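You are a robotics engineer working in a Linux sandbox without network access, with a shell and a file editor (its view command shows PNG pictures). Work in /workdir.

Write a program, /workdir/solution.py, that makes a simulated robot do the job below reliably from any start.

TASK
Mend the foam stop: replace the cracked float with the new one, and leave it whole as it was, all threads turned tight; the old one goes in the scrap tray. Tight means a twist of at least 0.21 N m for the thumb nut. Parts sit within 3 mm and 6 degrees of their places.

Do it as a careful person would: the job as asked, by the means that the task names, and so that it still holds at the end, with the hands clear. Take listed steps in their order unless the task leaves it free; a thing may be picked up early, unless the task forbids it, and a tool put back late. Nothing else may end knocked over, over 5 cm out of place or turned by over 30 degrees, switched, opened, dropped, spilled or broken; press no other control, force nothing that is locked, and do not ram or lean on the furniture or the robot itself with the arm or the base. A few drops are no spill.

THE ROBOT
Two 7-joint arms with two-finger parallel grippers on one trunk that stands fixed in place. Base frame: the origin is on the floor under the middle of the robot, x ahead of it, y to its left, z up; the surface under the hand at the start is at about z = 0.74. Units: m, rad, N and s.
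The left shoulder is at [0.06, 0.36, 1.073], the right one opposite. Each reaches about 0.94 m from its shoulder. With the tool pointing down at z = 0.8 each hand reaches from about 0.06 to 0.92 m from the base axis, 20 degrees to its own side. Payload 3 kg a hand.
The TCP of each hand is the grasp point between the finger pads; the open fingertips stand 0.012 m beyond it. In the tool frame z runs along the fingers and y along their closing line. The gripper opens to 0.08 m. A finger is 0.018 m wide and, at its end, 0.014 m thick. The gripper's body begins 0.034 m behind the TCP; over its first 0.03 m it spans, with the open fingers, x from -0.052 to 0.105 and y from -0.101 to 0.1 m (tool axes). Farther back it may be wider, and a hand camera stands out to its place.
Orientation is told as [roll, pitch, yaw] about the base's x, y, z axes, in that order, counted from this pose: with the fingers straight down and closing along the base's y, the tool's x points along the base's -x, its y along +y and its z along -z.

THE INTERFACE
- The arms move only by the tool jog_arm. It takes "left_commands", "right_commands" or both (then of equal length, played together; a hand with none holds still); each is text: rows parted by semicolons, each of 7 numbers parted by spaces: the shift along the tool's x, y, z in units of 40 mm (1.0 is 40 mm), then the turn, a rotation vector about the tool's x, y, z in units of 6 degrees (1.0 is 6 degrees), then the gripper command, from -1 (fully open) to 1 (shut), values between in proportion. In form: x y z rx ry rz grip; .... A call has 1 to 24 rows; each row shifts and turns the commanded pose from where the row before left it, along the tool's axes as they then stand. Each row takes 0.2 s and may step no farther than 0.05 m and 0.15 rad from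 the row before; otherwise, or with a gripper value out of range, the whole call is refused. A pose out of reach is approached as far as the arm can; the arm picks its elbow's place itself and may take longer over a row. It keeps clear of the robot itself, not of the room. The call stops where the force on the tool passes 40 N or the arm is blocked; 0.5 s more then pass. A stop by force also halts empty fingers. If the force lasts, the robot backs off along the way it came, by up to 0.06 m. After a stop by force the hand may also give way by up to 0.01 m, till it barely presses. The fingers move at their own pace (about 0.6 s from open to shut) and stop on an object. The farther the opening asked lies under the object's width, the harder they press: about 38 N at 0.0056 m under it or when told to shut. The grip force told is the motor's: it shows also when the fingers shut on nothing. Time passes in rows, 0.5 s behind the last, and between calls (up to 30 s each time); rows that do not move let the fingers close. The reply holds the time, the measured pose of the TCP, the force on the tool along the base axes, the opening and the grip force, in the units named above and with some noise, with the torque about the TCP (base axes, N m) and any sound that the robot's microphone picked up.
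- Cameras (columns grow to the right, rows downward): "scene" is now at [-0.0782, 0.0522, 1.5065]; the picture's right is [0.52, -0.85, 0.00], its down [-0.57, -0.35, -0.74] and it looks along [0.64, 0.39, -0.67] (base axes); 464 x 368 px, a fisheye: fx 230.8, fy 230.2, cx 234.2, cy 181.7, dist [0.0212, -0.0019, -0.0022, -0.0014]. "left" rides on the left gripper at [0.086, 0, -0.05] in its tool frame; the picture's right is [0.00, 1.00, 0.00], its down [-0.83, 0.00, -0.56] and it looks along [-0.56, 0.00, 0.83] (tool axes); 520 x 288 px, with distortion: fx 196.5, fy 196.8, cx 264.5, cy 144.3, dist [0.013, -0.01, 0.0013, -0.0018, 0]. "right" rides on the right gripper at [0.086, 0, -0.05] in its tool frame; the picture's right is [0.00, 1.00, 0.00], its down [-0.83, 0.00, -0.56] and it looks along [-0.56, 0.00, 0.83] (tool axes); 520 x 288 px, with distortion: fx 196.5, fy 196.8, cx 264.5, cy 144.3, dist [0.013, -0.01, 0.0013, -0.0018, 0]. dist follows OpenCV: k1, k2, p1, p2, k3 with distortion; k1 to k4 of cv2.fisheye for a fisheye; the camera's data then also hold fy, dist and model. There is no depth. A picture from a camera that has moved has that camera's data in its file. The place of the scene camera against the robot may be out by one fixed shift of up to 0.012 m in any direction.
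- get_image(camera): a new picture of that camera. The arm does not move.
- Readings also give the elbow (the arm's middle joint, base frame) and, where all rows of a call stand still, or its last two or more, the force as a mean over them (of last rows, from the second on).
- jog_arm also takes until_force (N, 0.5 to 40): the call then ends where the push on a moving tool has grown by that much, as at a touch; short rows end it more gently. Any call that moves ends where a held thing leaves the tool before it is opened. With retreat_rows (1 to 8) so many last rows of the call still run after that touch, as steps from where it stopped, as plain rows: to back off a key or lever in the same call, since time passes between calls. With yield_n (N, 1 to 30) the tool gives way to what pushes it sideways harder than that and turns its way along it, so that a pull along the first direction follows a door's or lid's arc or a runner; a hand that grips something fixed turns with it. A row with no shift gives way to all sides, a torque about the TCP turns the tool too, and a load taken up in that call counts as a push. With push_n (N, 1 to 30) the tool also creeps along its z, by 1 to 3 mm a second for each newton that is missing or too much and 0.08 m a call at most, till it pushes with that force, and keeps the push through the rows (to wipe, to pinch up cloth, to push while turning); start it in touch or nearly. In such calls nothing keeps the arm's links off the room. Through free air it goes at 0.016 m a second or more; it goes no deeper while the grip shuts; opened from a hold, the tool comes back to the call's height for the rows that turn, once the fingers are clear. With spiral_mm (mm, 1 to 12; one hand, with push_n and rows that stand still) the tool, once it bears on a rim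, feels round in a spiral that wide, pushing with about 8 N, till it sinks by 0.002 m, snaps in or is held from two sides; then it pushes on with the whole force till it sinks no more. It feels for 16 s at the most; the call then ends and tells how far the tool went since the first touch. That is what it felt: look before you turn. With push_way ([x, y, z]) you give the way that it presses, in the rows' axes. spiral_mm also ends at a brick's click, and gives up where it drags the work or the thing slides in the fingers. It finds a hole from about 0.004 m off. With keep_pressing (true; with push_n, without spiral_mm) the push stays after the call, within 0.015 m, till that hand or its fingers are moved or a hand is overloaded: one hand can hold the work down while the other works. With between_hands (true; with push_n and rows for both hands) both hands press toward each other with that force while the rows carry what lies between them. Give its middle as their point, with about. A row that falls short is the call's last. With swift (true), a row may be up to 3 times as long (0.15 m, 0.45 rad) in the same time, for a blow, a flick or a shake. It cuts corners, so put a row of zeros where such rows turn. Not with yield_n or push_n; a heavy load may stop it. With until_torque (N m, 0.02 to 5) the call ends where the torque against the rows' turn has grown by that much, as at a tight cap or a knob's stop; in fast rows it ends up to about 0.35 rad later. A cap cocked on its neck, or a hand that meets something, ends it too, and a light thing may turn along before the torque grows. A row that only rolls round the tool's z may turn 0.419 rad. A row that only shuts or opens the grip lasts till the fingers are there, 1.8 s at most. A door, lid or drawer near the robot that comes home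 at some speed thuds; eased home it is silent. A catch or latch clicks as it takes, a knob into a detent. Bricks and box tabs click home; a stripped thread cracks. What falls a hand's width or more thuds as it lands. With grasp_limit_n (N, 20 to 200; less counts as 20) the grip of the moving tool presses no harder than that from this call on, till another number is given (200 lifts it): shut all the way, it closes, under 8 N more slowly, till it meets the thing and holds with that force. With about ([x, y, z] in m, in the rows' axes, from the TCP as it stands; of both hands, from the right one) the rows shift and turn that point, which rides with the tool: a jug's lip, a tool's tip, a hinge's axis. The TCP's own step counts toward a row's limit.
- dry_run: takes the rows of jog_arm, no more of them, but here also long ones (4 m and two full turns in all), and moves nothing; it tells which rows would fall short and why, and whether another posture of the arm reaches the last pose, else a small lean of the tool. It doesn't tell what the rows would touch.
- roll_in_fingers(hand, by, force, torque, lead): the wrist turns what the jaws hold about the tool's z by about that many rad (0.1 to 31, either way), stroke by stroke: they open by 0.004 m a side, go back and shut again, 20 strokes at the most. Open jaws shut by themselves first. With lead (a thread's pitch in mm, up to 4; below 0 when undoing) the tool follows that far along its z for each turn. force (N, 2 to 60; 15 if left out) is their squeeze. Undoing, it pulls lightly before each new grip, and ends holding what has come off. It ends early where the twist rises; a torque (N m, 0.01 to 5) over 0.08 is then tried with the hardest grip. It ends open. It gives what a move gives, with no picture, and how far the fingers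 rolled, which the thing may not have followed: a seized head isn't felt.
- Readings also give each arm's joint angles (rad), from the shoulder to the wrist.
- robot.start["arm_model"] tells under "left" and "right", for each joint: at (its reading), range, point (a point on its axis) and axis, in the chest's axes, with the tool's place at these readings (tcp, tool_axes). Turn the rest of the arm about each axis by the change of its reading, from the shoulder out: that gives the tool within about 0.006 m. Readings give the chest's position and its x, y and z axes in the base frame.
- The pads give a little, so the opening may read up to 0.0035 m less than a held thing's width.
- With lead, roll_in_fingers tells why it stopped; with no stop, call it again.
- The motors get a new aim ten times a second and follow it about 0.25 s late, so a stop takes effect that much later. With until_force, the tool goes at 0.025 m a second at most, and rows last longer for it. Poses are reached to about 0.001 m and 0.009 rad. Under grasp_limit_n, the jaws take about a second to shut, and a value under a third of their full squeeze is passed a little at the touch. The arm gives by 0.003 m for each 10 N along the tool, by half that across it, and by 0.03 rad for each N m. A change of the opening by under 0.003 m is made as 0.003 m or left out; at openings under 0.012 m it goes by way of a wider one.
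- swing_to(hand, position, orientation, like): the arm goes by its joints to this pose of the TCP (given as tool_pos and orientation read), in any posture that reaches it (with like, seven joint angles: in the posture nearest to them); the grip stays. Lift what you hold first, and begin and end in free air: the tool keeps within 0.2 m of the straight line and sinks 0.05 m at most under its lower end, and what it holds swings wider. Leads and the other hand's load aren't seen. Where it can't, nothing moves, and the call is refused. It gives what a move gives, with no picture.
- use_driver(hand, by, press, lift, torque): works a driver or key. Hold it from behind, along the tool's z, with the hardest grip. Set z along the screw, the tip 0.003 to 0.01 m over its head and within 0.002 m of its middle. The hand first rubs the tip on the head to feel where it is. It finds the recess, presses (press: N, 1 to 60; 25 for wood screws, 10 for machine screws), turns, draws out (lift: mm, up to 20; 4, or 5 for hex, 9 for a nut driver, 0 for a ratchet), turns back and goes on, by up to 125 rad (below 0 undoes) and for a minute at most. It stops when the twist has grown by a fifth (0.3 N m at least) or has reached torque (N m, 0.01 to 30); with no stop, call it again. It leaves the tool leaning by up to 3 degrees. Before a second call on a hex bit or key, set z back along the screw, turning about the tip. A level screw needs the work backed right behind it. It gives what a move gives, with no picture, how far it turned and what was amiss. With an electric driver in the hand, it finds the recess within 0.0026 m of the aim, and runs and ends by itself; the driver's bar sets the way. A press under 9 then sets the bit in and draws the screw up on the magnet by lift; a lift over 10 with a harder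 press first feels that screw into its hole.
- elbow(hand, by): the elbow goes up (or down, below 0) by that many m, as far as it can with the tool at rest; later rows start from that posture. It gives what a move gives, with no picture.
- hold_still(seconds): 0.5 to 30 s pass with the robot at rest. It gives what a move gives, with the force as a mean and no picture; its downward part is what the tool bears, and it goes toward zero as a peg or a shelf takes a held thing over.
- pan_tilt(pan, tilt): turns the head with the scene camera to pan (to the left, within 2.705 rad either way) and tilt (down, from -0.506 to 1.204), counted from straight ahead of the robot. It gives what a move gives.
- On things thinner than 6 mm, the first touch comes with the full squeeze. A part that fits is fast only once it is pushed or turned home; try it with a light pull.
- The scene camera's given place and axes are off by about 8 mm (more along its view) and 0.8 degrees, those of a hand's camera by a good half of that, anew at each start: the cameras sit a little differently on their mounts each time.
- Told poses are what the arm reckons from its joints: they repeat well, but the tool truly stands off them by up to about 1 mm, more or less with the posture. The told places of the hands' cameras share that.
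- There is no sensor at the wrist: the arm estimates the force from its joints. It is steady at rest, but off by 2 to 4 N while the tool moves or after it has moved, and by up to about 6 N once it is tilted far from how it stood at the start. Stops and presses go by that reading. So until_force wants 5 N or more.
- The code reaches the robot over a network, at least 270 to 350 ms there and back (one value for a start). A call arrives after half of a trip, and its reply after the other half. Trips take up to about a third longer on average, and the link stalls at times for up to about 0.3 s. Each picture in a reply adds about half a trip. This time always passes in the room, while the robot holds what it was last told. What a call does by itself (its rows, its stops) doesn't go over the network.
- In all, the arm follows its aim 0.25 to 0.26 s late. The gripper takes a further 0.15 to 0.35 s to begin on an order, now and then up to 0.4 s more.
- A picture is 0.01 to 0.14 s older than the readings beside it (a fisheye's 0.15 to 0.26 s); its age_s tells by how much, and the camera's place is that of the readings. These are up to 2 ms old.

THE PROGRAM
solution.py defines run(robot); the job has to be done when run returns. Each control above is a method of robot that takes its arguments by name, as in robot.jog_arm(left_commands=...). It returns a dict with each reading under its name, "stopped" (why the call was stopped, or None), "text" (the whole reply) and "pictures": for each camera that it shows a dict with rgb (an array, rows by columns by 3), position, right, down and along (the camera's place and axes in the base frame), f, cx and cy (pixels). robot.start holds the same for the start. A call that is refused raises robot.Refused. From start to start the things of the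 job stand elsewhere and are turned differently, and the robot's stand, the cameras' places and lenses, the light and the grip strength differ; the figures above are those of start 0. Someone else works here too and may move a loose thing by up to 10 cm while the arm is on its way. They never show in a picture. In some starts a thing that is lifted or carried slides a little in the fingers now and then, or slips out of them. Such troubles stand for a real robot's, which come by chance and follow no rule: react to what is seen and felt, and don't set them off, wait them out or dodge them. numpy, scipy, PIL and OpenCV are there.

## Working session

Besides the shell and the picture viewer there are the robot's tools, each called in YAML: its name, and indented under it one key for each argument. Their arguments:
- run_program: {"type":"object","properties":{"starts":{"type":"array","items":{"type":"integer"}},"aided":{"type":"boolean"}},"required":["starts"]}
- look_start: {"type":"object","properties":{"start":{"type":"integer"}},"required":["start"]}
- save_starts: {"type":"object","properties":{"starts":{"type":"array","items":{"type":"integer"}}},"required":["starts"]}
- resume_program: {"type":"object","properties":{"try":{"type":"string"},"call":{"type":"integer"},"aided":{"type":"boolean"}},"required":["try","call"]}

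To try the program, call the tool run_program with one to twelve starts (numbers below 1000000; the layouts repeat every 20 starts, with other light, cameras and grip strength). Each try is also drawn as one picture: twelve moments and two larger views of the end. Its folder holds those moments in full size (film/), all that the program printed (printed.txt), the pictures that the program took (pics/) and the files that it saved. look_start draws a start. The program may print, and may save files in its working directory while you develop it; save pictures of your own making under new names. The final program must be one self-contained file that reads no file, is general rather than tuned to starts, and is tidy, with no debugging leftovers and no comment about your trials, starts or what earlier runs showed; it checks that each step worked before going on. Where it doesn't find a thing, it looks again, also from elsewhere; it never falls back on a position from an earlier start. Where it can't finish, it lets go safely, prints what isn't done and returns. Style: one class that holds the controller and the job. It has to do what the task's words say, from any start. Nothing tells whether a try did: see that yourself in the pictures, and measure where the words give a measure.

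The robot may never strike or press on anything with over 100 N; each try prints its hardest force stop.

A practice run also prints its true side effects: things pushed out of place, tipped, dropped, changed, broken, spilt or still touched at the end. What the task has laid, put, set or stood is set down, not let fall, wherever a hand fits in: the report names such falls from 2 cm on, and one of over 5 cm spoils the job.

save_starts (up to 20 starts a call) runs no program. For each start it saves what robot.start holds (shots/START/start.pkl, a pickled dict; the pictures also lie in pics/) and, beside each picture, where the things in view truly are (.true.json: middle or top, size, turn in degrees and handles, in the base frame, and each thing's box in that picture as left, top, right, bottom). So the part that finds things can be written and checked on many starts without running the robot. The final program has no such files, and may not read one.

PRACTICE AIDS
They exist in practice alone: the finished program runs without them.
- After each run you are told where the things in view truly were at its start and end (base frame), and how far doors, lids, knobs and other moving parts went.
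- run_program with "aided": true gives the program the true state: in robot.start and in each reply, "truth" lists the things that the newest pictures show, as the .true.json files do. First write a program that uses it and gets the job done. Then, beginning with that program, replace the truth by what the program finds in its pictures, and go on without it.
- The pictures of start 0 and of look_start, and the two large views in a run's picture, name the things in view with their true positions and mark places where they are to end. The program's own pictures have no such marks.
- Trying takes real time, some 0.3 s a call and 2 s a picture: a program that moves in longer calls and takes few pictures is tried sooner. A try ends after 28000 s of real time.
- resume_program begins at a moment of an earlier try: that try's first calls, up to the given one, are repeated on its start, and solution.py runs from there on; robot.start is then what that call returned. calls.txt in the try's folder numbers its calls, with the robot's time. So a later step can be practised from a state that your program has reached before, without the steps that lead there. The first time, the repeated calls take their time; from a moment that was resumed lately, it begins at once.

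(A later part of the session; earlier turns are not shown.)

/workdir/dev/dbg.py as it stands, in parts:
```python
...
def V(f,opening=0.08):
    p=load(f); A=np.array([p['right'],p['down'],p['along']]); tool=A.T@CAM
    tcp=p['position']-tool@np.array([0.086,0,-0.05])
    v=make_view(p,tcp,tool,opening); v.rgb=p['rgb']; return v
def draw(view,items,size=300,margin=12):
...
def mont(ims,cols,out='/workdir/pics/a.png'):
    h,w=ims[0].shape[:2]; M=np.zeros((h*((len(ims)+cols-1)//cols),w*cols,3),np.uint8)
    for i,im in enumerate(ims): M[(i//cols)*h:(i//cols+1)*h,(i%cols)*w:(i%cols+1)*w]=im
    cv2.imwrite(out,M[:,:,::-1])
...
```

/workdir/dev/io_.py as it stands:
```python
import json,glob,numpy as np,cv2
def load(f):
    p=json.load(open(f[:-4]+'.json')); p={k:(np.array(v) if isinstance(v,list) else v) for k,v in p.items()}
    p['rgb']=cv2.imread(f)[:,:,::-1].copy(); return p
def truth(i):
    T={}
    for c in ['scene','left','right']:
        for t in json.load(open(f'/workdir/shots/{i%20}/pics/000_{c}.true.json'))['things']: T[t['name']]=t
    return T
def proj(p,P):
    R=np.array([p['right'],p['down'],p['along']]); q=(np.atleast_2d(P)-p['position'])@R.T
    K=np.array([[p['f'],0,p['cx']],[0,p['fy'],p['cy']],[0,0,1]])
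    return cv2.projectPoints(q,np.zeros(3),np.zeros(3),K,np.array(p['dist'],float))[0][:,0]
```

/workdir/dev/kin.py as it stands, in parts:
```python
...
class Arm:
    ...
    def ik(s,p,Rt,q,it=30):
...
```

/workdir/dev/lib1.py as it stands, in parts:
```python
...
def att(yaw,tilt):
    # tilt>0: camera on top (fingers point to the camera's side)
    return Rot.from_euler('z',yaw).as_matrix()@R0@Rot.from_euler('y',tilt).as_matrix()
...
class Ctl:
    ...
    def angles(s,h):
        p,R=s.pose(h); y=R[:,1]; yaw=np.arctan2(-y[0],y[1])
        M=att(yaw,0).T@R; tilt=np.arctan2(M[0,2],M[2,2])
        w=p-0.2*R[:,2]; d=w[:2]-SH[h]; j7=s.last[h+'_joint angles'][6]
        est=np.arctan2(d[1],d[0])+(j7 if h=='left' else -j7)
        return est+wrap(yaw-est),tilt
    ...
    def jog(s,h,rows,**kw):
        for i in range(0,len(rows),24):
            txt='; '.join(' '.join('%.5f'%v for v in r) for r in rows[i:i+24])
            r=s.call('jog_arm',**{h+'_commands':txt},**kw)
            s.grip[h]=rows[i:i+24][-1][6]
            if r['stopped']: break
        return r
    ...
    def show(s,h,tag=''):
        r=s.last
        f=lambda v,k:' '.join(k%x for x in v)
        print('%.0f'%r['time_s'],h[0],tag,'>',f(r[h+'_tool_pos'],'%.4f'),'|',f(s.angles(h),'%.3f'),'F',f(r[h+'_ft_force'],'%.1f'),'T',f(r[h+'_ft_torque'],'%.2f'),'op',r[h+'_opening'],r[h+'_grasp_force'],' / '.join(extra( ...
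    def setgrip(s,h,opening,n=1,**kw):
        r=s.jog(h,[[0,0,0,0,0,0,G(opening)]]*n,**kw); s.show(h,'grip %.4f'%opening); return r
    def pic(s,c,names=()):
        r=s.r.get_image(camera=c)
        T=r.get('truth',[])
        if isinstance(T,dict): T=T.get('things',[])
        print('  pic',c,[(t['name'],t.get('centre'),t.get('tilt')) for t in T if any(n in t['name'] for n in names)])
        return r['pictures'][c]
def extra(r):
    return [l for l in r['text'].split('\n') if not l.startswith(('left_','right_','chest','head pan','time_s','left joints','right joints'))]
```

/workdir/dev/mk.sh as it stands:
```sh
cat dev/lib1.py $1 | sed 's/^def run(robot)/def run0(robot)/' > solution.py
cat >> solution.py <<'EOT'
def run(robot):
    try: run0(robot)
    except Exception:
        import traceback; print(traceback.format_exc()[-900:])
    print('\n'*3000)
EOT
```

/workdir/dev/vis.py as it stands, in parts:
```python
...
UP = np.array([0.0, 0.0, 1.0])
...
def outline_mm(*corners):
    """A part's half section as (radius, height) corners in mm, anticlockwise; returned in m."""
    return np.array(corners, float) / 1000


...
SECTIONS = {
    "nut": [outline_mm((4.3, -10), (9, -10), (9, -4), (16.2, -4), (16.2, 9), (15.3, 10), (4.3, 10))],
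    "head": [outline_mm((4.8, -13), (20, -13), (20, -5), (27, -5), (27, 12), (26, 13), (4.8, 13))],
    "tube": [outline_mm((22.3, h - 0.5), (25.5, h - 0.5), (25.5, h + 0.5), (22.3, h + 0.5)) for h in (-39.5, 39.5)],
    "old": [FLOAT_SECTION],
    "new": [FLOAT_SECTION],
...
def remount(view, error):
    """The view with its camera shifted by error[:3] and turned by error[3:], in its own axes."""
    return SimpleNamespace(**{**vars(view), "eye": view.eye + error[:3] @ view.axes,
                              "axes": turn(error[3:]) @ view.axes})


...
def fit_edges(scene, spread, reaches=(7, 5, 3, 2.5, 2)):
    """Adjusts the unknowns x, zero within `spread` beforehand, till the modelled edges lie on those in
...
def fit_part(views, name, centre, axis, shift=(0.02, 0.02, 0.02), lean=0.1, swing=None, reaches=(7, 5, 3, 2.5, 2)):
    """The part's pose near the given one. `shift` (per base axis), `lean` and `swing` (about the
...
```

```bash
cd /workdir; grep -v '^$' runs/012_start4/printed.txt | cut -c1-700
```

```text
493 r  > 0.5259 0.1022 0.9178 | 0.000 0.003 F 0.3 0.3 -0.8 T -0.15 0.08 -0.11 op 0.0311 34.9 stops so far: 1, the hardest at 42 N
4 {'stopped': None, 'text': 'every row is in reach', 'every row is in reach': '', 'truth': [{'name': 'new float', 'centre': [0.526, 0.101, 0.812], 'size': [0.034, 0.034, 0.038], 'yaw': 107.0, 'tilt': 0, 'foot_top_z': [0.793, 0.831]}, {'name': 'sight tube', 'centre': [0.525, 0.1, 0.825], 'size': [0.051, 0.051, 0.08], 'yaw': -95.0, 'tilt': 0, 'foot_top_z': [0.785, 0.865]}, {'name': 'chamber head', 'centre': [0.429, -0.141, 0.753], 'size': [0.054, 0.054, 0.026], 'yaw': -91.0, 'tilt': 0, 'foot_top_z': [0.74, 0.766]}, {'name': 'thumb nut', 'centre': [0.525, 0.103, 0.913], 'size': [0.033, 0.033, 0.02], 'yaw': 78.0, 'tilt': 1, 'foot_top_z':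 [0.903, 0.924]}, {'name': 'cracked float', 'centre': [0.63
2 {'stopped': None, 'text': 'right hand would fall short: row 1, 2 (row 1: the arm is stretched; short by 0.094 m and 0.0 rad; no clear posture reaches the last pose from here)', 'truth': [{'name': 'new float', 'centre': [0.526, 0.101, 0.812], 'size': [0.034, 0.034, 0.038], 'yaw': 107.0, 'tilt': 0, 'foot_top_z': [0.793, 0.831]}, {'name': 'sight tube', 'centre': [0.525, 0.1, 0.825], 'size': [0.051, 0.051, 0.08], 'yaw': -95.0, 'tilt': 0, 'foot_top_z': [0.785, 0.865]}, {'name': 'chamber head', 'centre': [0.429, -0.141, 0.753], 'size': [0.054, 0.054, 0.026], 'yaw': -91.0, 'tilt': 0, 'foot_top_z': [0.74, 0.766]}, {'name': 'thumb nut', 'centre': [0.525, 0.103, 0.913], 'size': [0.033, 0.033, 0.02],
7 {'stopped': None, 'text': 'every row is in reach', 'every row is in reach': '', 'truth': [{'name': 'new float', 'centre': [0.526, 0.101, 0.812], 'size': [0.034, 0.034, 0.038], 'yaw': 107.0, 'tilt': 0, 'foot_top_z': [0.793, 0.831]}, {'name': 'sight tube', 'centre': [0.525, 0.1, 0.825], 'size': [0.051, 0.051, 0.08], 'yaw': -95.0, 'tilt': 0, 'foot_top_z': [0.785, 0.865]}, {'name': 'chamber head', 'centre': [0.429, -0.141, 0.753], 'size': [0.054, 0.054, 0.026], 'yaw': -91.0, 'tilt': 0, 'foot_top_z': [0.74, 0.766]}, {'name': 'thumb nut', 'centre': [0.525, 0.103, 0.913], 'size': [0.033, 0.033, 0.02], 'yaw': 78.0, 'tilt': 1, 'foot_top_z': [0.903, 0.924]}, {'name': 'cracked float', 'centre': [0.63
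2 {'stopped': None, 'text': 'right hand would fall short: row 2 (row 2: the arm would meet the other arm; short by 0.182 m and 0.0 rad; no clear posture reaches the last pose from here)', 'truth': [{'name': 'new float', 'centre': [0.526, 0.101, 0.812], 'size': [0.034, 0.034, 0.038], 'yaw': 107.0, 'tilt': 0, 'foot_top_z': [0.793, 0.831]}, {'name': 'sight tube', 'centre': [0.525, 0.1, 0.825], 'size': [0.051, 0.051, 0.08], 'yaw': -95.0, 'tilt': 0, 'foot_top_z': [0.785, 0.865]}, {'name': 'chamber head', 'centre': [0.429, -0.141, 0.753], 'size': [0.054, 0.054, 0.026], 'yaw': -91.0, 'tilt': 0, 'foot_top_z': [0.74, 0.766]}, {'name': 'thumb nut', 'centre': [0.525, 0.103, 0.913], 'size': [0.033, 0.03
496 r z0.9170 > 0.5247 0.1021 0.9178 | -0.002 -0.004 F 1.7 -0.9 0.2 T 0.02 0.26 -0.07 op 0.0311 35.0 stops so far: 1, the hardest at 42 N
498 r z0.8900 > 0.5252 0.1016 0.9118 | 0.000 -0.005 F 0.0 -2.4 1.1 T -0.02 0.04 0.11 op 0.0311 34.9 stops so far: 1, the hardest at 42 N / stopped in row 4 (right hand): the force on the tool changed by as much as was asked; the commanded pose now lies on the row's line, as far along as the tool got
501 r spiral > 0.5251 0.1002 0.9053 | 0.000 0.000 F 0.4 -0.4 1.2 T -0.11 0.02 0.11 op 0.0311 34.9 the right tool went since the first touch: [0.0001, -0.0017, -0.0064] / stops so far: 1, the hardest at 42 N / stopped in row 2 (right hand): it sank and bears again, or is held from two sides; the commanded pose is now the measured one
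['stopped', 'text', 'time_s', 'the right tool went since the first touch', 'stops so far', 'stopped in row 2 (right hand)', 'truth', 'pictures'] ['the right tool went since the first touch: [0.0001, -0.0017, -0.0064]', 'stops so far: 1, the hardest at 42 N', 'stopped in row 2 (right hand): it sank and bears again, or is held from two sides; the commanded pose is now the measured one']
  pic right [('thumb nut', [0.525, 0.1, 0.9], 0)]
503 r z0.9170 > 0.5252 0.0999 0.9162 | -0.002 -0.000 F -0.1 -1.3 -2.5 T 0.08 0.01 -0.03 op 0.0311 35.1 stops so far: 1, the hardest at 42 N
504 r z0.9170 > 0.5270 0.0998 0.9181 | -0.000 0.005 F -0.8 0.3 -1.6 T -0.10 -0.19 -0.10 op 0.0311 34.6 stops so far: 1, the hardest at 42 N
505 r z0.8900 > 0.5280 0.0990 0.9129 | 0.000 0.002 F 0.6 -1.9 1.0 T 0.13 -0.09 0.06 op 0.0311 34.1 stops so far: 1, the hardest at 42 N / stopped in row 4 (right hand): the force on the tool changed by as much as was asked; the commanded pose now lies on the row's line, as far along as the tool got
510 r spiral > 0.5253 0.0999 0.9053 | 0.000 0.004 F 1.1 0.0 -0.7 T -0.07 0.04 0.03 op 0.0311 34.8 the right tool went since the first touch: [-0.0029, 0.001, -0.0074] / stops so far: 1, the hardest at 42 N / stopped in row 2 (right hand): it sank and bears again, or is held from two sides; the commanded pose is now the measured one
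['stopped', 'text', 'time_s', 'the right tool went since the first touch', 'stops so far', 'stopped in row 2 (right hand)', 'truth', 'pictures'] ['the right tool went since the first touch: [-0.0029, 0.001, -0.0074]', 'stops so far: 1, the hardest at 42 N', 'stopped in row 2 (right hand): it sank and bears again, or is held from two sides; the commanded pose is now the measured one']
  pic right [('thumb nut', [0.525, 0.1, 0.9], 0)]
512 r z0.9170 > 0.5254 0.1000 0.9170 | -0.002 0.002 F -0.6 -1.0 -0.7 T -0.14 0.08 -0.11 op 0.0311 34.8 stops so far: 1, the hardest at 42 N
513 r z0.9170 > 0.5240 0.1006 0.9169 | 0.000 0.002 F -0.8 -1.3 -0.8 T -0.07 -0.04 -0.05 op 0.0311 34.4 stops so far: 1, the hardest at 42 N
515 r z0.8900 > 0.5251 0.0998 0.9056 | 0.000 -0.007 F 4.4 1.1 -0.6 T -0.03 0.13 0.07 op 0.0311 34.1 stops so far: 1, the hardest at 42 N / stopped in row 6 (right hand): the force on the tool changed by as much as was asked; the commanded pose now lies on the row's line, as far along as the tool got
533 r spiral > 0.5251 0.0997 0.9053 | -0.013 -0.007 F 3.3 11.7 7.2 T -0.05 0.18 0.03 op 0.0311 34.3 the right tool went since the first touch: [0.0, -0.0001, -0.0003] / stops so far: 1, the hardest at 42 N
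['stopped', 'text', 'time_s', 'the right tool went since the first touch', 'stops so far', 'truth', 'pictures'] ['the right tool went since the first touch: [0.0, -0.0001, -0.0003]', 'stops so far: 1, the hardest at 42 N']
  pic right [('thumb nut', [0.525, 0.1, 0.9], 0)]
535 r z0.9170 > 0.5247 0.0943 0.9127 | 0.000 0.004 F -0.1 0.3 2.6 T -0.04 0.05 -0.04 op 0.0311 34.8 stops so far: 1, the hardest at 42 N
536 r z0.9170 > 0.5247 0.0993 0.9156 | 0.000 -0.004 F 1.0 -1.0 -0.4 T -0.06 -0.01 -0.05 op 0.0311 34.1 stops so far: 1, the hardest at 42 N
538 r z0.8900 > 0.5249 0.1002 0.9054 | -0.000 -0.004 F 0.6 -0.3 -0.5 T -0.12 0.03 0.20 op 0.0311 34.7 stops so far: 1, the hardest at 42 N / stopped in row 5 (right hand): the force on the tool changed by as much as was asked; the commanded pose now lies on the row's line, as far along as the tool got
543 r spiral > 0.5249 0.1002 0.9054 | 0.007 0.000 F 0.3 -1.2 -0.7 T -0.06 0.04 0.15 op 0.0311 34.5 the right tool went since the first touch: [0.0, 0.0, 0.0] / stops so far: 1, the hardest at 42 N / stopped in row 2 (right hand): it sank and bears again, or is held from two sides; the commanded pose is now the measured one
['stopped', 'text', 'time_s', 'the right tool went since the first touch', 'stops so far', 'stopped in row 2 (right hand)', 'truth', 'pictures'] ['the right tool went since the first touch: [0.0, 0.0, 0.0]', 'stops so far: 1, the hardest at 42 N', 'stopped in row 2 (right hand): it sank and bears again, or is held from two sides; the commanded pose is now the measured one']
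  pic right [('thumb nut', [0.525, 0.1, 0.9], 0)]
609 r roll > 0.5248 0.0998 0.9022 | -0.888 0.011 F -0.6 -1.6 -0.1 T -0.01 0.04 -0.14 op 0.0485 0.1 stops so far: 1, the hardest at 42 N / fingers rolled: 16.581 / strokes: 6
{'stopped': None, 'time_s': 608.9, 'stops so far': '1, the hardest at 42 N', 'fingers rolled': 16.581, 'strokes': 6, 'pictures': {}}
  pic right [('thumb nut', [0.525, 0.1, 0.897], 0)]
675 r roll > 0.5245 0.1003 0.8988 | -1.408 0.009 F 0.2 -2.3 0.6 T 0.17 0.12 -0.03 op 0.0485 0.1 stops so far: 1, the hardest at 42 N / fingers rolled: 16.232 / strokes: 6
{'stopped': None, 'time_s': 675.0, 'stops so far': '1, the hardest at 42 N', 'fingers rolled': 16.232, 'strokes': 6, 'pictures': {}}
  pic right [('thumb nut', [0.525, 0.1, 0.894], 0)]
714 r roll > 0.5249 0.1005 0.8978 | 0.969 -0.014 F -1.2 -1.6 -0.1 T -0.02 -0.13 0.02 op 0.0477 0.1 stops so far: 1, the hardest at 42 N / fingers rolled: 4.555 / strokes: 4 / stopped: the twist at the wrist rose to the torque asked for
{'stopped': 'the twist at the wrist rose to the torque asked for', 'time_s': 713.8, 'stops so far': '1, the hardest at 42 N', 'fingers rolled': 4.555, 'strokes': 4, 'pictures': {}}
  pic right [('thumb nut', [0.525, 0.1, 0.893], 0)]
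```

```bash
cd /workdir; tail -n 3 runs/012_start4/calls.txt; cat > dev/e9.py <<'EOF'
def run(robot):
    c=Ctl(robot); h='right'
    c.show(h)
    def tq():
        r=c.jog(h,[[0,0,0,0,0,0,1]]*3); return r
    c.setgrip(h,0,grasp_limit_n=200)
    for i in range(3): tq(); c.show(h,'rest')
    def turn(d,n):
        for i in range(n):
            r=c.jog(h,[[0,0,0,0,0,d/6,1]]+[[0,0,0,0,0,0,1]]*2)
            T=r.get('truth'); 
            print('%.1f'%r['time_s'],'yaw %.1f'%np.degrees(c.angles(h)[0]),'Tz',r[h+'_ft_torque'][2],'Fz',r[h+'_ft_force'][2],[(t['yaw'],t['centre'][2]) for t in T if 'nut' in t['name']],[e for e in extra(r) if 'stops so' not in e])
    c.pic(h,['nut'])
    print('tighten'); turn(1.5,45)
    c.pic(h,['nut'])
    print('loosen'); turn(-2,20)
EOF
bash dev/mk.sh dev/e9.py
```

```text
224 675.4 s get_image
225 713.8 s roll_in_fingers
226 714.2 s get_image
```

resume_program:
  try: "runs/012_start4"
  call: 226
  aided: true

```text
start 4: the program ran to its end; ended at 818 s after 71 calls; force stops 0; side effects: fob knob is still touched; picture: runs/013_start4/film.png
truly, at the start (base frame, m): new float middle [0.406, 0.124, 0.759], turned 107.0 degrees; sight tube middle [0.525, 0.1, 0.825], turned -90.0 degrees; chamber head middle [0.525, 0.1, 0.87], turned -90.0 degrees; thumb nut middle [0.525, 0.1, 0.893], turned -90.0 degrees; cracked float middle [0.525, 0.1, 0.812], turned -90.0 degrees; fob scrap top [0.636, -0.088, 0.744], turned -102.0 degrees; scrap tray middle [0.636, -0.088, 0.754], turned -102.0 degrees; leaflet middle [0.789, 0.335, 0.873], turned -69.0 degrees
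truly, at the end (base frame, m): new float middle [0.526, 0.101, 0.812], turned 107.0 degrees; sight tube middle [0.525, 0.1, 0.825], turned -95.0 degrees; chamber head middle [0.429, -0.141, 0.753], turned -91.0 degrees; thumb nut middle [0.525, 0.1, 0.893], turned 113.0 degrees; cracked float middle [0.637, -0.088, 0.763], turned -110.0 degrees; fob scrap top [0.636, -0.088, 0.744], turned -102.0 degrees; scrap tray middle [0.636, -0.088, 0.754], turned -102.0 degrees; leaflet middle [0.789, 0.335, 0.873], turned -69.0 degrees
```

```bash
cd /workdir; grep -v '^$' runs/013_start4/printed.txt | cut -c1-200
```

```text
714 r  > 0.5249 0.1004 0.8978 | 0.969 -0.014 F -1.3 -1.6 -0.2 T -0.02 -0.13 0.04 op 0.0477 0.0 taken
716 r grip 0.0000 > 0.5249 0.1005 0.8978 | 0.969 -0.014 F -1.2 -1.6 -0.1 T -0.02 -0.11 0.04 op 0.0314 34.8 stops so far: 1, the hardest at 42 N
718 r rest > 0.5249 0.1005 0.8978 | 0.969 -0.014 F -1.3 -1.6 -0.1 T -0.01 -0.13 0.05 op 0.0314 34.7 stops so far: 1, the hardest at 42 N
719 r rest > 0.5249 0.1005 0.8978 | 0.969 -0.014 F -1.3 -1.6 -0.1 T -0.01 -0.11 0.05 op 0.0314 34.4 stops so far: 1, the hardest at 42 N
721 r rest > 0.5249 0.1005 0.8978 | 0.969 -0.014 F -1.4 -1.5 -0.1 T -0.02 -0.11 0.04 op 0.0314 35.1 stops so far: 1, the hardest at 42 N
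  pic right [('thumb nut', [0.525, 0.1, 0.893], 0)]
tighten
722.8 yaw 54.9 Tz 0.46 Fz 0.6 [(77.0, 0.893)] []
724.2 yaw 53.4 Tz 0.59 Fz 1.3 [(77.0, 0.893)] []
725.7 yaw 52.0 Tz 0.55 Fz 1.3 [(77.0, 0.893)] []
727.1 yaw 50.4 Tz 0.45 Fz 0.5 [(77.0, 0.893)] []
728.7 yaw 48.8 Tz 0.51 Fz 0.5 [(77.0, 0.893)] []
730.2 yaw 47.6 Tz 0.45 Fz 1.2 [(77.0, 0.893)] []
731.6 yaw 45.8 Tz 0.48 Fz 0.6 [(77.0, 0.893)] []
733.1 yaw 44.5 Tz 0.47 Fz 0.4 [(77.0, 0.893)] []
734.6 yaw 42.7 Tz 0.28 Fz 1.7 [(77.0, 0.893)] []
736.1 yaw 41.2 Tz 0.29 Fz -0.2 [(77.0, 0.893)] []
737.5 yaw 39.7 Tz 0.31 Fz 0.0 [(77.0, 0.893)] []
739.0 yaw 38.2 Tz 0.34 Fz 0.3 [(77.0, 0.893)] []
740.4 yaw 36.7 Tz 0.31 Fz 0.3 [(77.0, 0.893)] []
741.9 yaw 34.8 Tz 0.27 Fz 1.7 [(77.0, 0.893)] []
743.4 yaw 33.6 Tz 0.36 Fz 0.7 [(77.0, 0.893)] []
744.8 yaw 32.4 Tz 0.69 Fz -0.2 [(77.0, 0.893)] []
746.3 yaw 31.4 Tz 0.78 Fz -0.2 [(77.0, 0.893)] []
747.8 yaw 30.0 Tz 0.86 Fz 0.3 [(77.0, 0.893)] []
749.2 yaw 28.3 Tz 0.82 Fz 0.5 [(77.0, 0.893)] []
750.7 yaw 26.9 Tz 0.77 Fz 0.6 [(77.0, 0.893)] []
752.1 yaw 25.3 Tz 0.75 Fz -0.1 [(77.0, 0.893)] []
753.6 yaw 23.7 Tz 0.55 Fz 0.3 [(77.0, 0.893)] []
755.2 yaw 22.1 Tz 0.58 Fz 0.1 [(77.0, 0.893)] []
756.7 yaw 20.7 Tz 0.56 Fz 0.7 [(77.0, 0.893)] []
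758.1 yaw 18.9 Tz 0.48 Fz 0.5 [(77.0, 0.893)] []
759.5 yaw 17.5 Tz 0.49 Fz -0.2 [(77.0, 0.893)] []
761.0 yaw 15.7 Tz 0.35 Fz 1.3 [(77.0, 0.893)] []
762.5 yaw 14.1 Tz 0.3 Fz 0.4 [(77.0, 0.893)] []
764.0 yaw 12.9 Tz 0.28 Fz 0.9 [(77.0, 0.893)] []
765.5 yaw 11.2 Tz 0.24 Fz -0.3 [(77.0, 0.893)] []
767.0 yaw 9.7 Tz 0.25 Fz 0.5 [(77.0, 0.893)] []
768.5 yaw 8.1 Tz 0.3 Fz 1.8 [(77.0, 0.893)] []
769.9 yaw 6.4 Tz 0.23 Fz 1.2 [(77.0, 0.893)] []
771.4 yaw 4.8 Tz 0.17 Fz 0.4 [(77.0, 0.893)] []
772.9 yaw 3.8 Tz 0.32 Fz 0.7 [(77.0, 0.893)] []
774.3 yaw 2.4 Tz 0.46 Fz 0.5 [(77.0, 0.893)] []
775.9 yaw 1.1 Tz 0.55 Fz 0.5 [(77.0, 0.893)] []
777.3 yaw 0.0 Tz 0.86 Fz 1.5 [(77.0, 0.893)] []
778.8 yaw -1.7 Tz 0.68 Fz 0.9 [(77.0, 0.893)] []
780.2 yaw -3.1 Tz 0.56 Fz 0.4 [(77.0, 0.893)] []
781.7 yaw -4.9 Tz 0.54 Fz -0.9 [(77.0, 0.893)] []
783.1 yaw -6.3 Tz 0.62 Fz 0.6 [(77.0, 0.893)] []
784.5 yaw -7.9 Tz 0.61 Fz 0.4 [(77.0, 0.893)] []
786.0 yaw -9.5 Tz 0.47 Fz 0.2 [(77.0, 0.893)] []
787.5 yaw -10.9 Tz 0.38 Fz -0.4 [(77.0, 0.893)] []
  pic right [('thumb nut', [0.525, 0.1, 0.893], 0)]
loosen
789.5 yaw -10.5 Tz -0.32 Fz -0.3 [(77.0, 0.893)] []
791.0 yaw -8.4 Tz -0.32 Fz 1.5 [(79.0, 0.893)] []
792.4 yaw -6.4 Tz -0.29 Fz 1.4 [(81.0, 0.893)] []
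793.9 yaw -4.5 Tz -0.24 Fz 1.5 [(82.0, 0.893)] []
795.4 yaw -2.6 Tz -0.24 Fz 0.0 [(84.0, 0.893)] []
796.9 yaw -0.6 Tz -0.26 Fz -1.3 [(85.0, 0.893)] []
798.4 yaw 1.7 Tz -0.22 Fz 0.7 [(87.0, 0.893)] []
799.9 yaw 3.8 Tz -0.21 Fz -0.5 [(89.0, 0.893)] []
801.4 yaw 5.6 Tz -0.15 Fz 0.9 [(91.0, 0.893)] []
802.8 yaw 7.8 Tz -0.18 Fz -0.2 [(93.0, 0.893)] []
804.3 yaw 9.6 Tz -0.17 Fz 1.7 [(95.0, 0.893)] []
805.8 yaw 11.8 Tz -0.07 Fz 1.2 [(97.0, 0.893)] []
807.2 yaw 13.9 Tz -0.02 Fz 1.0 [(99.0, 0.893)] []
808.7 yaw 15.8 Tz -0.04 Fz 0.9 [(101.0, 0.893)] []
810.1 yaw 18.0 Tz 0.0 Fz -0.4 [(103.0, 0.893)] []
811.6 yaw 19.8 Tz -0.07 Fz -1.0 [(105.0, 0.893)] []
813.1 yaw 21.8 Tz 0.04 Fz 0.4 [(107.0, 0.893)] []
814.6 yaw 23.8 Tz -0.01 Fz -0.5 [(109.0, 0.893)] []
816.0 yaw 26.1 Tz -0.01 Fz -0.3 [(111.0, 0.893)] []
817.5 yaw 28.1 Tz 0.07 Fz -0.3 [(113.0, 0.893)] []
```

```bash
cd /workdir; cat > dev/t3.py <<'EOF'
from dbg import *
D=[]
for d in sorted(glob.glob('/workdir/runs/011_*')):
    i=int(d.split('start')[1]); T=truth(i); top=np.array(T['thumb nut']['centre'])
    D.append((i,top,[V(f) for f in sorted(glob.glob(d+'/pics/*left.png'))[0:5]]))
def cal(views,top):
    return fit_edges(lambda x:[(remount(v,x[:6]),'nut',top+x[6:],np.eye(3)) for v in views],[.004]*3+[.007]*3+[.01,.01,.002],(12,9,7,5,3,2.5,2,2))
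def ev(r,lo,ch,hole):
    vis.SECTIONS['nut']=[outline_mm((hole,-10),(9,-10),(9,lo),(r,lo),(r,10-ch),(r-ch,10),(hole,10))]
    out=[cal(v,top) for i,top,v in D]
    E=np.array([x[6:] for x,s in out])*1000
    print(r,lo,ch,hole,'score %.3f'%np.mean([s for x,s in out]),'min %.2f'%np.min([s for x,s in out]),'mean',E.mean(0).round(2),'sd',E.std(0).round(2))
    return out
for a in [(16.5,-4,.5,4.2),(16.5,-4,.2,4.2),(16.3,-4,.2,4.2),(16.7,-4,.5,4.2),(16.5,-3,.5,4.2),(16.5,-3,.2,4.2),(16.3,-3,.2,4.2),(16.3,-2,.2,4.2)]: ev(*a)
EOF
python dev/t3.py; python - <<'EOF'
import cv2,glob
fs=['/workdir/runs/008_start4/pics/045_right.png','/workdir/runs/008_start4/pics/067_right.png','/workdir/runs/009_start4/pics/142_left.png','/workdir/runs/008_start4/pics/074_right.png']
import numpy as np
ims=[cv2.resize(cv2.imread(f)[160:288,190:350] if i<3 else cv2.imread(f)[100:228,210:370],None,fx=4,fy=4,interpolation=cv2.INTER_CUBIC) for i,f in enumerate(fs)]
cv2.imwrite('/workdir/pics/a.png',np.vstack([np.hstack(ims[:2]),np.hstack(ims[2:])]))
EOF
```

```text
16.5 -4 0.5 4.2 score 0.803 min 0.75 mean [-0.31  0.07  0.18] sd [0.57 0.52 0.53]
16.5 -4 0.2 4.2 score 0.837 min 0.79 mean [-0.38  0.07 -0.21] sd [0.56 0.53 0.54]
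16.3 -4 0.2 4.2 score 0.824 min 0.77 mean [-0.32  0.07  0.33] sd [0.57 0.52 0.55]
16.7 -4 0.5 4.2 score 0.815 min 0.77 mean [-0.36  0.06 -0.35] sd [0.57 0.53 0.54]
16.5 -3 0.5 4.2 score 0.812 min 0.76 mean [-0.29  0.07  0.37] sd [0.57 0.52 0.52]
16.5 -3 0.2 4.2 score 0.837 min 0.78 mean [-0.34  0.06 -0.07] sd [0.56 0.52 0.52]
16.3 -3 0.2 4.2 score 0.823 min 0.76 mean [-0.29  0.07  0.47] sd [0.57 0.52 0.54]
16.3 -2 0.2 4.2 score 0.802 min 0.73 mean [-0.27  0.09  0.54] sd [0.56 0.51 0.51]
```

View /workdir/pics/a.png

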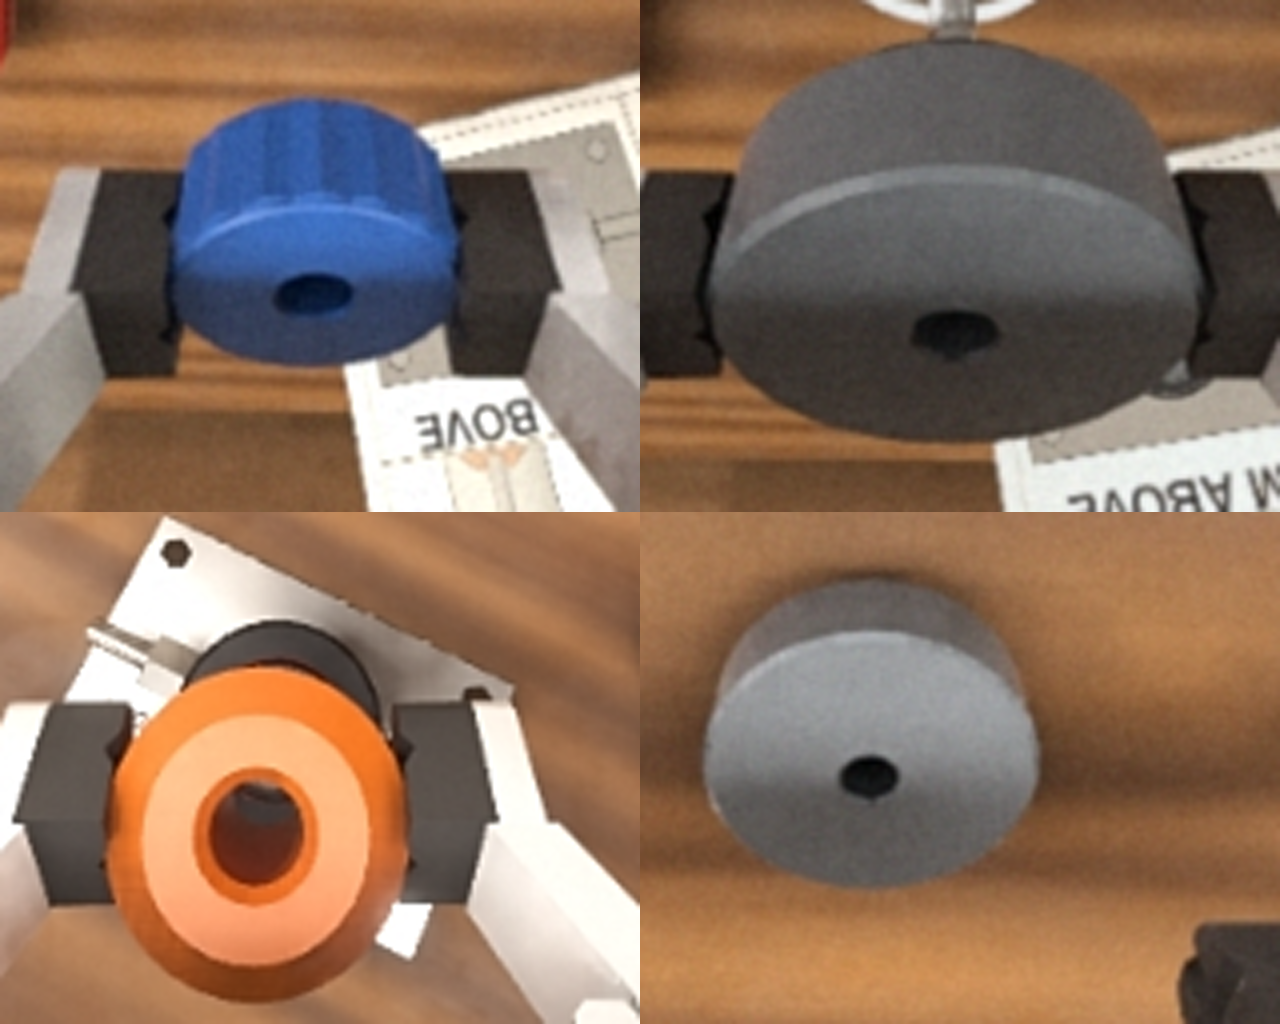

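```bash
cd /workdir; cat > dev/t4.py <<'EOF'
from dbg import *
vis.SECTIONS['nut']=[outline_mm((4.2,-10),(9,-10),(9,-3.5),(16.4,-3.5),(16.4,10),(4.2,10))]
D=[]
def cal(views,top):
    return fit_edges(lambda x:[(remount(v,x[:6]),'nut',top+x[6:],np.eye(3)) for v in views],[.004]*3+[.007]*3+[.01,.01,.002],(12,9,7,5,3,2.5,2,2))
for d in sorted(glob.glob('/workdir/runs/011_*')):
    i=int(d.split('start')[1]); T=truth(i); top=np.array(T['thumb nut']['centre'])
    fs=sorted(glob.glob(d+'/pics/*left.png'))
    vs=[V(f) for f in fs[:5]]; x,s=cal(vs,top); print(i,s,x[6:]*1000)
    D.append((i,top+x[6:],[remount(v,x[:6]) for v in vs[1:]],[remount(V(f,o),x[:6]) for f,o in zip(fs[5:8],(0.06,0.033,0.033))],np.array(T['new float']['centre'])))
def evh(r,lo,ch):
    vis.SECTIONS['head']=[outline_mm((4.6,-13),(20,-13),(20,lo),(r,lo),(r,13-ch),(r-ch,13),(4.6,13))]
    out=[(fit_part([v],'head',top-0.023*UP,UP,shift=[.005]*3,lean=1e-4),top) for i,top,vs,_,_ in D for v in vs]
    E=np.array([o.centre-t+0.023*UP for o,t in out])*1000
    print('head',r,lo,ch,'score %.3f'%np.mean([o.score for o,t in out]),E.mean(0).round(2),E.std(0).round(2))
for a in [(27,-5,1),(27,-5,.6),(27,-5,1.4),(27,-4,1),(27,-6,1),(27.3,-5,1)]: evh(*a)
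def evf(r,top,h,bore,bc):
    S=outline_mm((bore,-19+bc),(bore+bc,-19),(top,-19),(r,-h),(r,h),(top,19),(bore+bc,19),(bore,19-bc)); vis.SECTIONS['new']=[S]
    sc=[];E=[];H=[]
    for i,t,_,vs,N in D:
        o=fit_part([vs[0]],'new',N,UP,shift=[.005]*3,lean=1e-4,reaches=(5,3,2,2))
        if o.score>0.4: sc.append(o.score); E.append(o.centre-N)
        for v in vs[1:]:
            if abs(v.tcp[2]-0.95)<0.003:
                o=fit_part([v],'new',v.tcp-0.009*UP,UP,shift=[.005]*3,lean=1e-4,reaches=(9,5,3,2,2)); sc.append(o.score); H.append((o.centre-v.tcp)@v.tool)
    E=np.array(E)*1000;H=np.array(H)*1000
    print('float',r,top,h,bore,bc,'score %.3f'%np.mean(sc),len(sc),E.mean(0).round(2),E.std(0).round(2),'hand',np.median(H,0).round(2),H.std(0).round(2))
for a in [(17,12.3,15,5.2,1),(17,12,15,5.2,1),(17,11.6,15,5.2,1),(17,12,14,5.2,1),(17,12,16,5.2,1),(17,12,15,5,1),(17,12,15,5.5,1),(17,12,15,5,1.5),(17,12,15,4.6,1.4)]: evf(*a)
EOF
python dev/t4.py
```

```text
21 0.7967412488171155 [-0.2944  0.2402  0.4758]
23 0.8559352723239201 [ 0.3805  0.2356 -0.6892]
25 0.7979885542200825 [-1.1312  0.6882  0.2939]
26 0.8343688118250648 [-0.9095 -0.7752 -0.71  ]
27 0.8424462741234648 [-0.6669 -0.7004 -0.1543]
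28 0.8305887689649949 [-0.8463 -0.2013  0.3831]
29 0.8332269851751595 [ 0.3586  0.1034 -0.8582]
32 0.7571608028864459 [ 0.0201  0.7903 -0.264 ]
head 27 -5 1 score 0.416 [-0.06  0.29  1.  ] [1.   0.57 0.93]
head 27 -5 0.6 score 0.453 [-0.02  0.14 -0.21] [0.67 0.46 0.79]
head 27 -5 1.4 score 0.373 [-0.04  0.44  2.06] [1.4  0.81 1.31]
head 27 -4 1 score 0.419 [-0.1   0.25  1.  ] [0.96 0.52 0.88]
head 27 -6 1 score 0.415 [0.   0.36 1.03] [1.04 0.55 0.95]
head 27.3 -5 1 score 0.418 [ 0.06  0.2  -0.31] [0.85 0.66 0.9 ]
float 17 12.3 15 5.2 1 score 0.522 15 [ 1.   -0.4  -1.35] [0.57 0.83 0.6 ] hand [-1.62  0.23  9.99] [0.85 0.17 0.99]
float 17 12 15 5.2 1 score 0.519 15 [ 0.84 -0.37 -1.03] [0.51 0.84 0.81] hand [-1.8   0.21 10.24] [0.76 0.17 0.99]
float 17 11.6 15 5.2 1 score 0.492 15 [ 0.84 -0.37 -1.09] [0.59 0.91 1.16] hand [-1.7   0.24 10.19] [0.78 0.18 1.  ]
float 17 12 14 5.2 1 score 0.562 15 [ 0.25 -0.16 -0.27] [0.49 0.64 0.52] hand [-0.38  0.32  9.63] [0.56 0.15 0.91]
float 17 12 16 5.2 1 score 0.449 15 [ 1.17 -0.46 -1.16] [0.56 0.85 0.56] hand [-2.55  0.33 10.64] [1.25 0.23 1.15]
float 17 12 15 5 1 score 0.517 15 [ 0.91 -0.38 -1.29] [0.52 0.88 0.8 ] hand [-1.81  0.21 10.33] [0.88 0.19 0.91]
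float 17 12 15 5.5 1 score 0.512 15 [ 0.75 -0.32 -0.66] [0.55 0.75 0.64] hand [-1.61  0.24 10.08] [0.74 0.17 1.02]
float 17 12 15 5 1.5 score 0.512 15 [ 0.81 -0.35 -0.9 ] [0.51 0.82 0.77] hand [-1.62  0.23 10.09] [0.78 0.17 1.04]
float 17 12 15 4.6 1.4 score 0.514 15 [ 0.91 -0.36 -1.31] [0.53 0.9  0.83] hand [-1.79  0.21 10.33] [0.83 0.18 0.89]
```

```bash
cd /workdir; sed -i 's/^for a in \[(27,-5,1).*/for a in [(27,-5,.6),(27,-5,.3),(27,-5,.05),(27.2,-5,.6)]: evh(*a)/; s/^for a in \[(17,12.3.*/for a in [(17,12,14,5.2,1),(17,12,13,5.2,1),(17,12,12,5.2,1),(17,11.6,13,5.2,1),(17,12.3,13,5.2,1),(17,12,13,5,1.3),(17,12,13,5.4,1),(17,12,13,4.6,1.5),(17,12,13.5,5,1)]: evf(*a)/' dev/t4.py; cat >> dev/t4.py <<'EOF'
ims=[]
for i,t,hv,vs,N in D[:4]:
    ims.append(draw(hv[1],[('head',t-0.023*UP,UP)]))
    o=fit_part([vs[0]],'new',N,UP,shift=[.005]*3,lean=1e-4,reaches=(5,3,2,2)); ims.append(draw(vs[0],[('new',o.centre,UP)]))
    v=vs[1]; o=fit_part([v],'new',v.tcp-0.009*UP,UP,shift=[.005]*3,lean=1e-4,reaches=(9,5,3,2,2)); ims.append(draw(v,[('new',o.centre,UP)]))
mont(ims,6)
EOF
python dev/t4.py | tail -n 13
```

```text
head 27 -5 0.6 score 0.453 [-0.02  0.14 -0.21] [0.67 0.46 0.79]
head 27 -5 0.3 score 0.471 [ 0.01  0.02 -1.17] [0.57 0.5  0.91]
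head 27 -5 0.05 score 0.480 [ 0.01 -0.12 -1.92] [0.61 0.57 0.95]
head 27.2 -5 0.6 score 0.455 [ 0.07  0.07 -1.17] [0.7  0.62 0.82]
float 17 12 14 5.2 1 score 0.562 15 [ 0.25 -0.16 -0.27] [0.49 0.64 0.52] hand [-0.38  0.32  9.63] [0.56 0.15 0.91]
float 17 12 13 5.2 1 score 0.543 15 [-0.55  0.16  1.1 ] [0.51 0.63 0.49] hand [0.05 0.29 9.04] [0.49 0.1  0.91]
float 17 12 12 5.2 1 score 0.497 15 [-1.1   0.4   1.94] [0.64 0.73 0.6 ] hand [0.01 0.31 8.8 ] [0.49 0.12 0.94]
float 17 11.6 13 5.2 1 score 0.540 15 [-0.69  0.18  1.37] [0.52 0.64 0.53] hand [0.75 0.36 9.13] [0.57 0.11 0.79]
float 17 12.3 13 5.2 1 score 0.522 15 [-0.54  0.14  1.03] [0.52 0.63 0.53] hand [0.09 0.32 9.15] [0.54 0.12 0.99]
float 17 12 13 5 1.3 score 0.543 15 [-0.58  0.16  1.14] [0.52 0.63 0.5 ] hand [0.02 0.31 8.95] [0.52 0.09 0.91]
float 17 12 13 5.4 1 score 0.538 15 [-0.55  0.15  1.19] [0.5  0.63 0.47] hand [0.09 0.3  8.95] [0.52 0.11 0.94]
float 17 12 13 4.6 1.5 score 0.540 15 [-0.62  0.19  1.15] [0.51 0.66 0.46] hand [0.05 0.3  9.16] [0.49 0.11 0.88]
float 17 12 13.5 5 1 score 0.557 15 [-0.21  0.    0.44] [0.51 0.6  0.48] hand [0.07 0.36 9.59] [0.55 0.13 0.86]
```

View /workdir/pics/a.png

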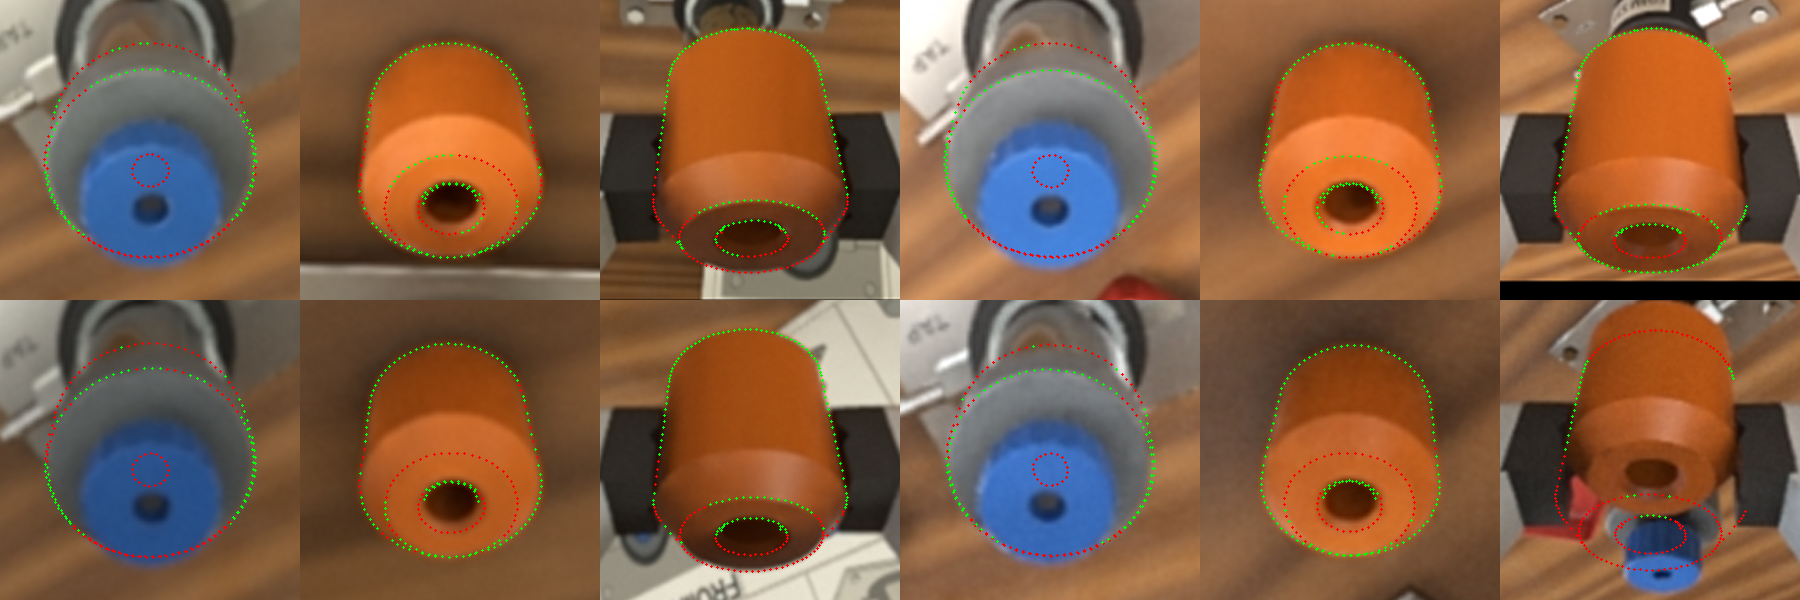

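```bash
cd /workdir; cat > dev/t5.py <<'EOF'
import sys; sys.path.insert(0,'dev')
from kin import *
a=Arm('right'); print(a.rng)
rels=[-130,-110,-90,-60,-30,0,30,60,90,120,150,180,200]
for tilt,z in [(0,0.757),(50,0.765),(50,0.97),(-26,0.76)]:
    print('tilt',tilt,'z',z,'    '+' '.join('%7d'%r for r in rels))
    for r in [0.25,0.35,0.45,0.55,0.65,0.75,0.80,0.85,0.92]:
        line='r=%.2f           '%(r)
        for rel in rels:
            q=a.at.copy(); p=np.array([0.06+r,-0.36,z])
            p0=np.array([0.06+0.5,-0.36,1.0])
            for u in np.linspace(0,1,6): q,*_=a.ik(p0,att(np.radians(rel)*u,0),q,4)
            for u in np.linspace(0,1,6): q,e,sv,P=a.ik(p0+(p-p0)*u,att(np.radians(rel),np.radians(tilt)*u),q,8)
            m=np.minimum(q-a.rng[:,0],a.rng[:,1]-q)
            line+=' %s'%('     --' if e>0.002 else '%.2f j%d'%(m.min(),m.argmin()+1))
        print(line)
EOF
python dev/t5.py
```

```text
[[-2.86234  2.86234]
 [-1.72788  1.72788]
 [-2.86234  2.86234]
 [ 0.10472  3.03687]
 [-2.86234  2.86234]
 [-0.57596  3.12414]
 [-3.64774  2.07694]]
tilt 0 z 0.757        -130    -110     -90     -60     -30       0      30      60      90     120     150     180     200
r=0.25                 --      --      --      --      --      --      --      --      --      --      --      --      --
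r=0.35            0.31 j4 0.27 j4 0.24 j4 0.22 j4 0.22 j4 0.22 j4 0.22 j4 0.22 j4 0.22 j4 0.22 j4 0.22 j4 0.23 j4 0.26 j4
r=0.45            0.50 j7 0.56 j4 0.54 j4 0.52 j4 0.52 j4 0.52 j4 0.52 j4 0.52 j4 0.52 j4 0.52 j4 0.52 j4 0.53 j4 0.56 j4
r=0.55            0.44 j7 0.62 j7 0.80 j7 0.86 j4 0.86 j4 0.86 j4 0.86 j4 0.86 j4 0.86 j4 0.86 j4 0.86 j4 0.77 j7 0.60 j7
r=0.65            0.34 j7 0.55 j7 0.76 j7 0.94 j2 0.94 j2 0.94 j2 0.94 j2 0.94 j2 0.94 j2 0.94 j2 0.94 j2 0.74 j7 0.54 j7
r=0.75            0.16 j7 0.42 j7 0.62 j2 0.65 j2 0.66 j2 0.66 j2 0.66 j2 0.66 j2 0.66 j2 0.66 j2 0.65 j2 0.63 j2 0.42 j7
r=0.80                 -- 0.25 j7 0.29 j2 0.29 j2 0.30 j2 0.30 j2 0.30 j2 0.30 j2 0.30 j2 0.30 j2 0.30 j2 0.29 j2 0.25 j7
r=0.85                 --      --      --      --      --      --      --      --      --      --      --      --      --
r=0.92                 --      --      --      --      --      --      --      --      --      --      --      --      --
tilt 50 z 0.765        -130    -110     -90     -60     -30       0      30      60      90     120     150     180     200
r=0.25            0.07 j4 0.15 j4 0.24 j4 0.36 j4 0.45 j4 0.49 j4 0.45 j4 0.36 j4 0.24 j4 0.11 j4      --      --      --
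r=0.35            0.30 j4 0.38 j4 0.48 j4 0.64 j4 0.77 j4 0.82 j4 0.77 j4 0.64 j4 0.48 j4 0.34 j4 0.23 j4      --      --
r=0.45            0.56 j4 0.64 j4 0.75 j4 0.96 j4 1.00 j2 0.97 j2 1.00 j2 0.96 j4 0.75 j4 0.59 j4 0.47 j5      --      --
r=0.55            0.84 j4 0.93 j4 1.02 j2 0.89 j2 0.76 j2 0.70 j2 0.76 j2 0.89 j2 1.02 j2 0.88 j4 0.55 j5      --      --
r=0.65            0.96 j2 0.91 j2 0.81 j2 0.58 j2      --      --      -- 0.58 j2 0.81 j2 0.92 j2 0.18 j6      --      --
r=0.75            0.75 j2 0.66 j2 0.46 j2      --      --      --      --      -- 0.45 j2 0.69 j2 0.48 j6 0.06 j6 0.15 j6
r=0.80            0.60 j2 0.45 j2      --      --      --      --      --      --      -- 0.53 j2 0.52 j2 0.21 j6 0.38 j2
r=0.85            0.36 j2      --      --      --      --      --      --      --      --      -- 0.41 j2 0.40 j2 0.18 j2
r=0.92                 --      --      --      --      --      --      --      --      --      --      --      --      --
tilt 50 z 0.97        -130    -110     -90     -60     -30       0      30      60      90     120     150     180     200
r=0.25                 --      -- 0.09 j4 0.29 j4 0.43 j4 0.48 j4 0.43 j4 0.29 j4 0.08 j4      --      --      --      --
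r=0.35            0.06 j4 0.19 j4 0.35 j4 0.58 j4 0.75 j4 0.81 j4 0.75 j4 0.58 j4 0.35 j4 0.11 j4 0.04 j4      --      --
r=0.45            0.36 j4 0.48 j4 0.65 j4 0.91 j4 1.12 j4 1.21 j4 1.12 j4 0.91 j4 0.65 j4 0.41 j4 0.34 j4      -- 0.02 j6
r=0.55            0.67 j4 0.79 j4 0.98 j4 1.26 j2 1.09 j2 1.01 j2 1.09 j2 1.26 j2 0.98 j4 0.72 j4 0.63 j4 0.03 j6      --
r=0.65            0.97 j7 1.04 j7 1.13 j7 0.92 j2      --      --      -- 0.92 j2 1.19 j2 1.06 j4 0.92 j6 0.16 j6 0.28 j6
r=0.75            0.79 j7 0.87 j7 0.83 j2      --      --      --      --      -- 0.83 j2 1.10 j2 0.86 j6 0.34 j6 0.54 j6
r=0.80            0.68 j7 0.76 j7      --      --      --      --      --      --      -- 0.93 j2 0.87 j6 0.46 j6 0.64 j7
r=0.85            0.54 j7      --      --      --      --      --      --      --      -- 0.69 j2 0.87 j2 0.60 j6 0.50 j7
r=0.92                 --      --      --      --      --      --      --      --      --      -- 0.44 j2 0.54 j2 0.18 j7
tilt -26 z 0.76        -130    -110     -90     -60     -30       0      30      60      90     120     150     180     200
r=0.25                 --      --      --      --      --      -- 0.10 j4 0.12 j4 0.14 j4 0.16 j4 0.18 j4 0.20 j4 0.19 j4
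r=0.35            0.21 j7 0.26 j7 0.15 j7      --      --      -- 0.38 j4 0.36 j4 0.37 j4 0.42 j4 0.48 j4 0.50 j4 0.49 j7
r=0.45            0.25 j7 0.38 j7 0.41 j7 0.40 j7 0.16 j6 0.02 j6 0.65 j4 0.60 j4 0.63 j4 0.72 j4 0.81 j4 0.63 j7 0.51 j7
r=0.55            0.19 j7 0.36 j7 0.47 j7 0.60 j7 0.38 j6 0.24 j6 0.39 j6 0.85 j4 0.94 j4 1.06 j2 0.88 j7 0.65 j7 0.51 j7
r=0.65            0.08 j7 0.30 j7 0.47 j7 0.69 j7 0.59 j6 0.45 j6 0.63 j6 0.96 j2 0.91 j2 0.82 j2 0.73 j2 0.63 j7 0.44 j7
r=0.75                 -- 0.15 j7 0.41 j7 0.67 j2 0.75 j2 0.69 j6 0.77 j2 0.73 j2 0.61 j2      --      --      --      --
r=0.80                 --      --      -- 0.51 j2 0.61 j2 0.64 j2 0.62 j2 0.54 j2      --      --      --      --      --
r=0.85                 --      --      --      -- 0.37 j2 0.43 j2 0.38 j2      --      --      --      --      --      --
r=0.92                 --      --      --      --      --      --      --      --      --      --      --      --      --
```

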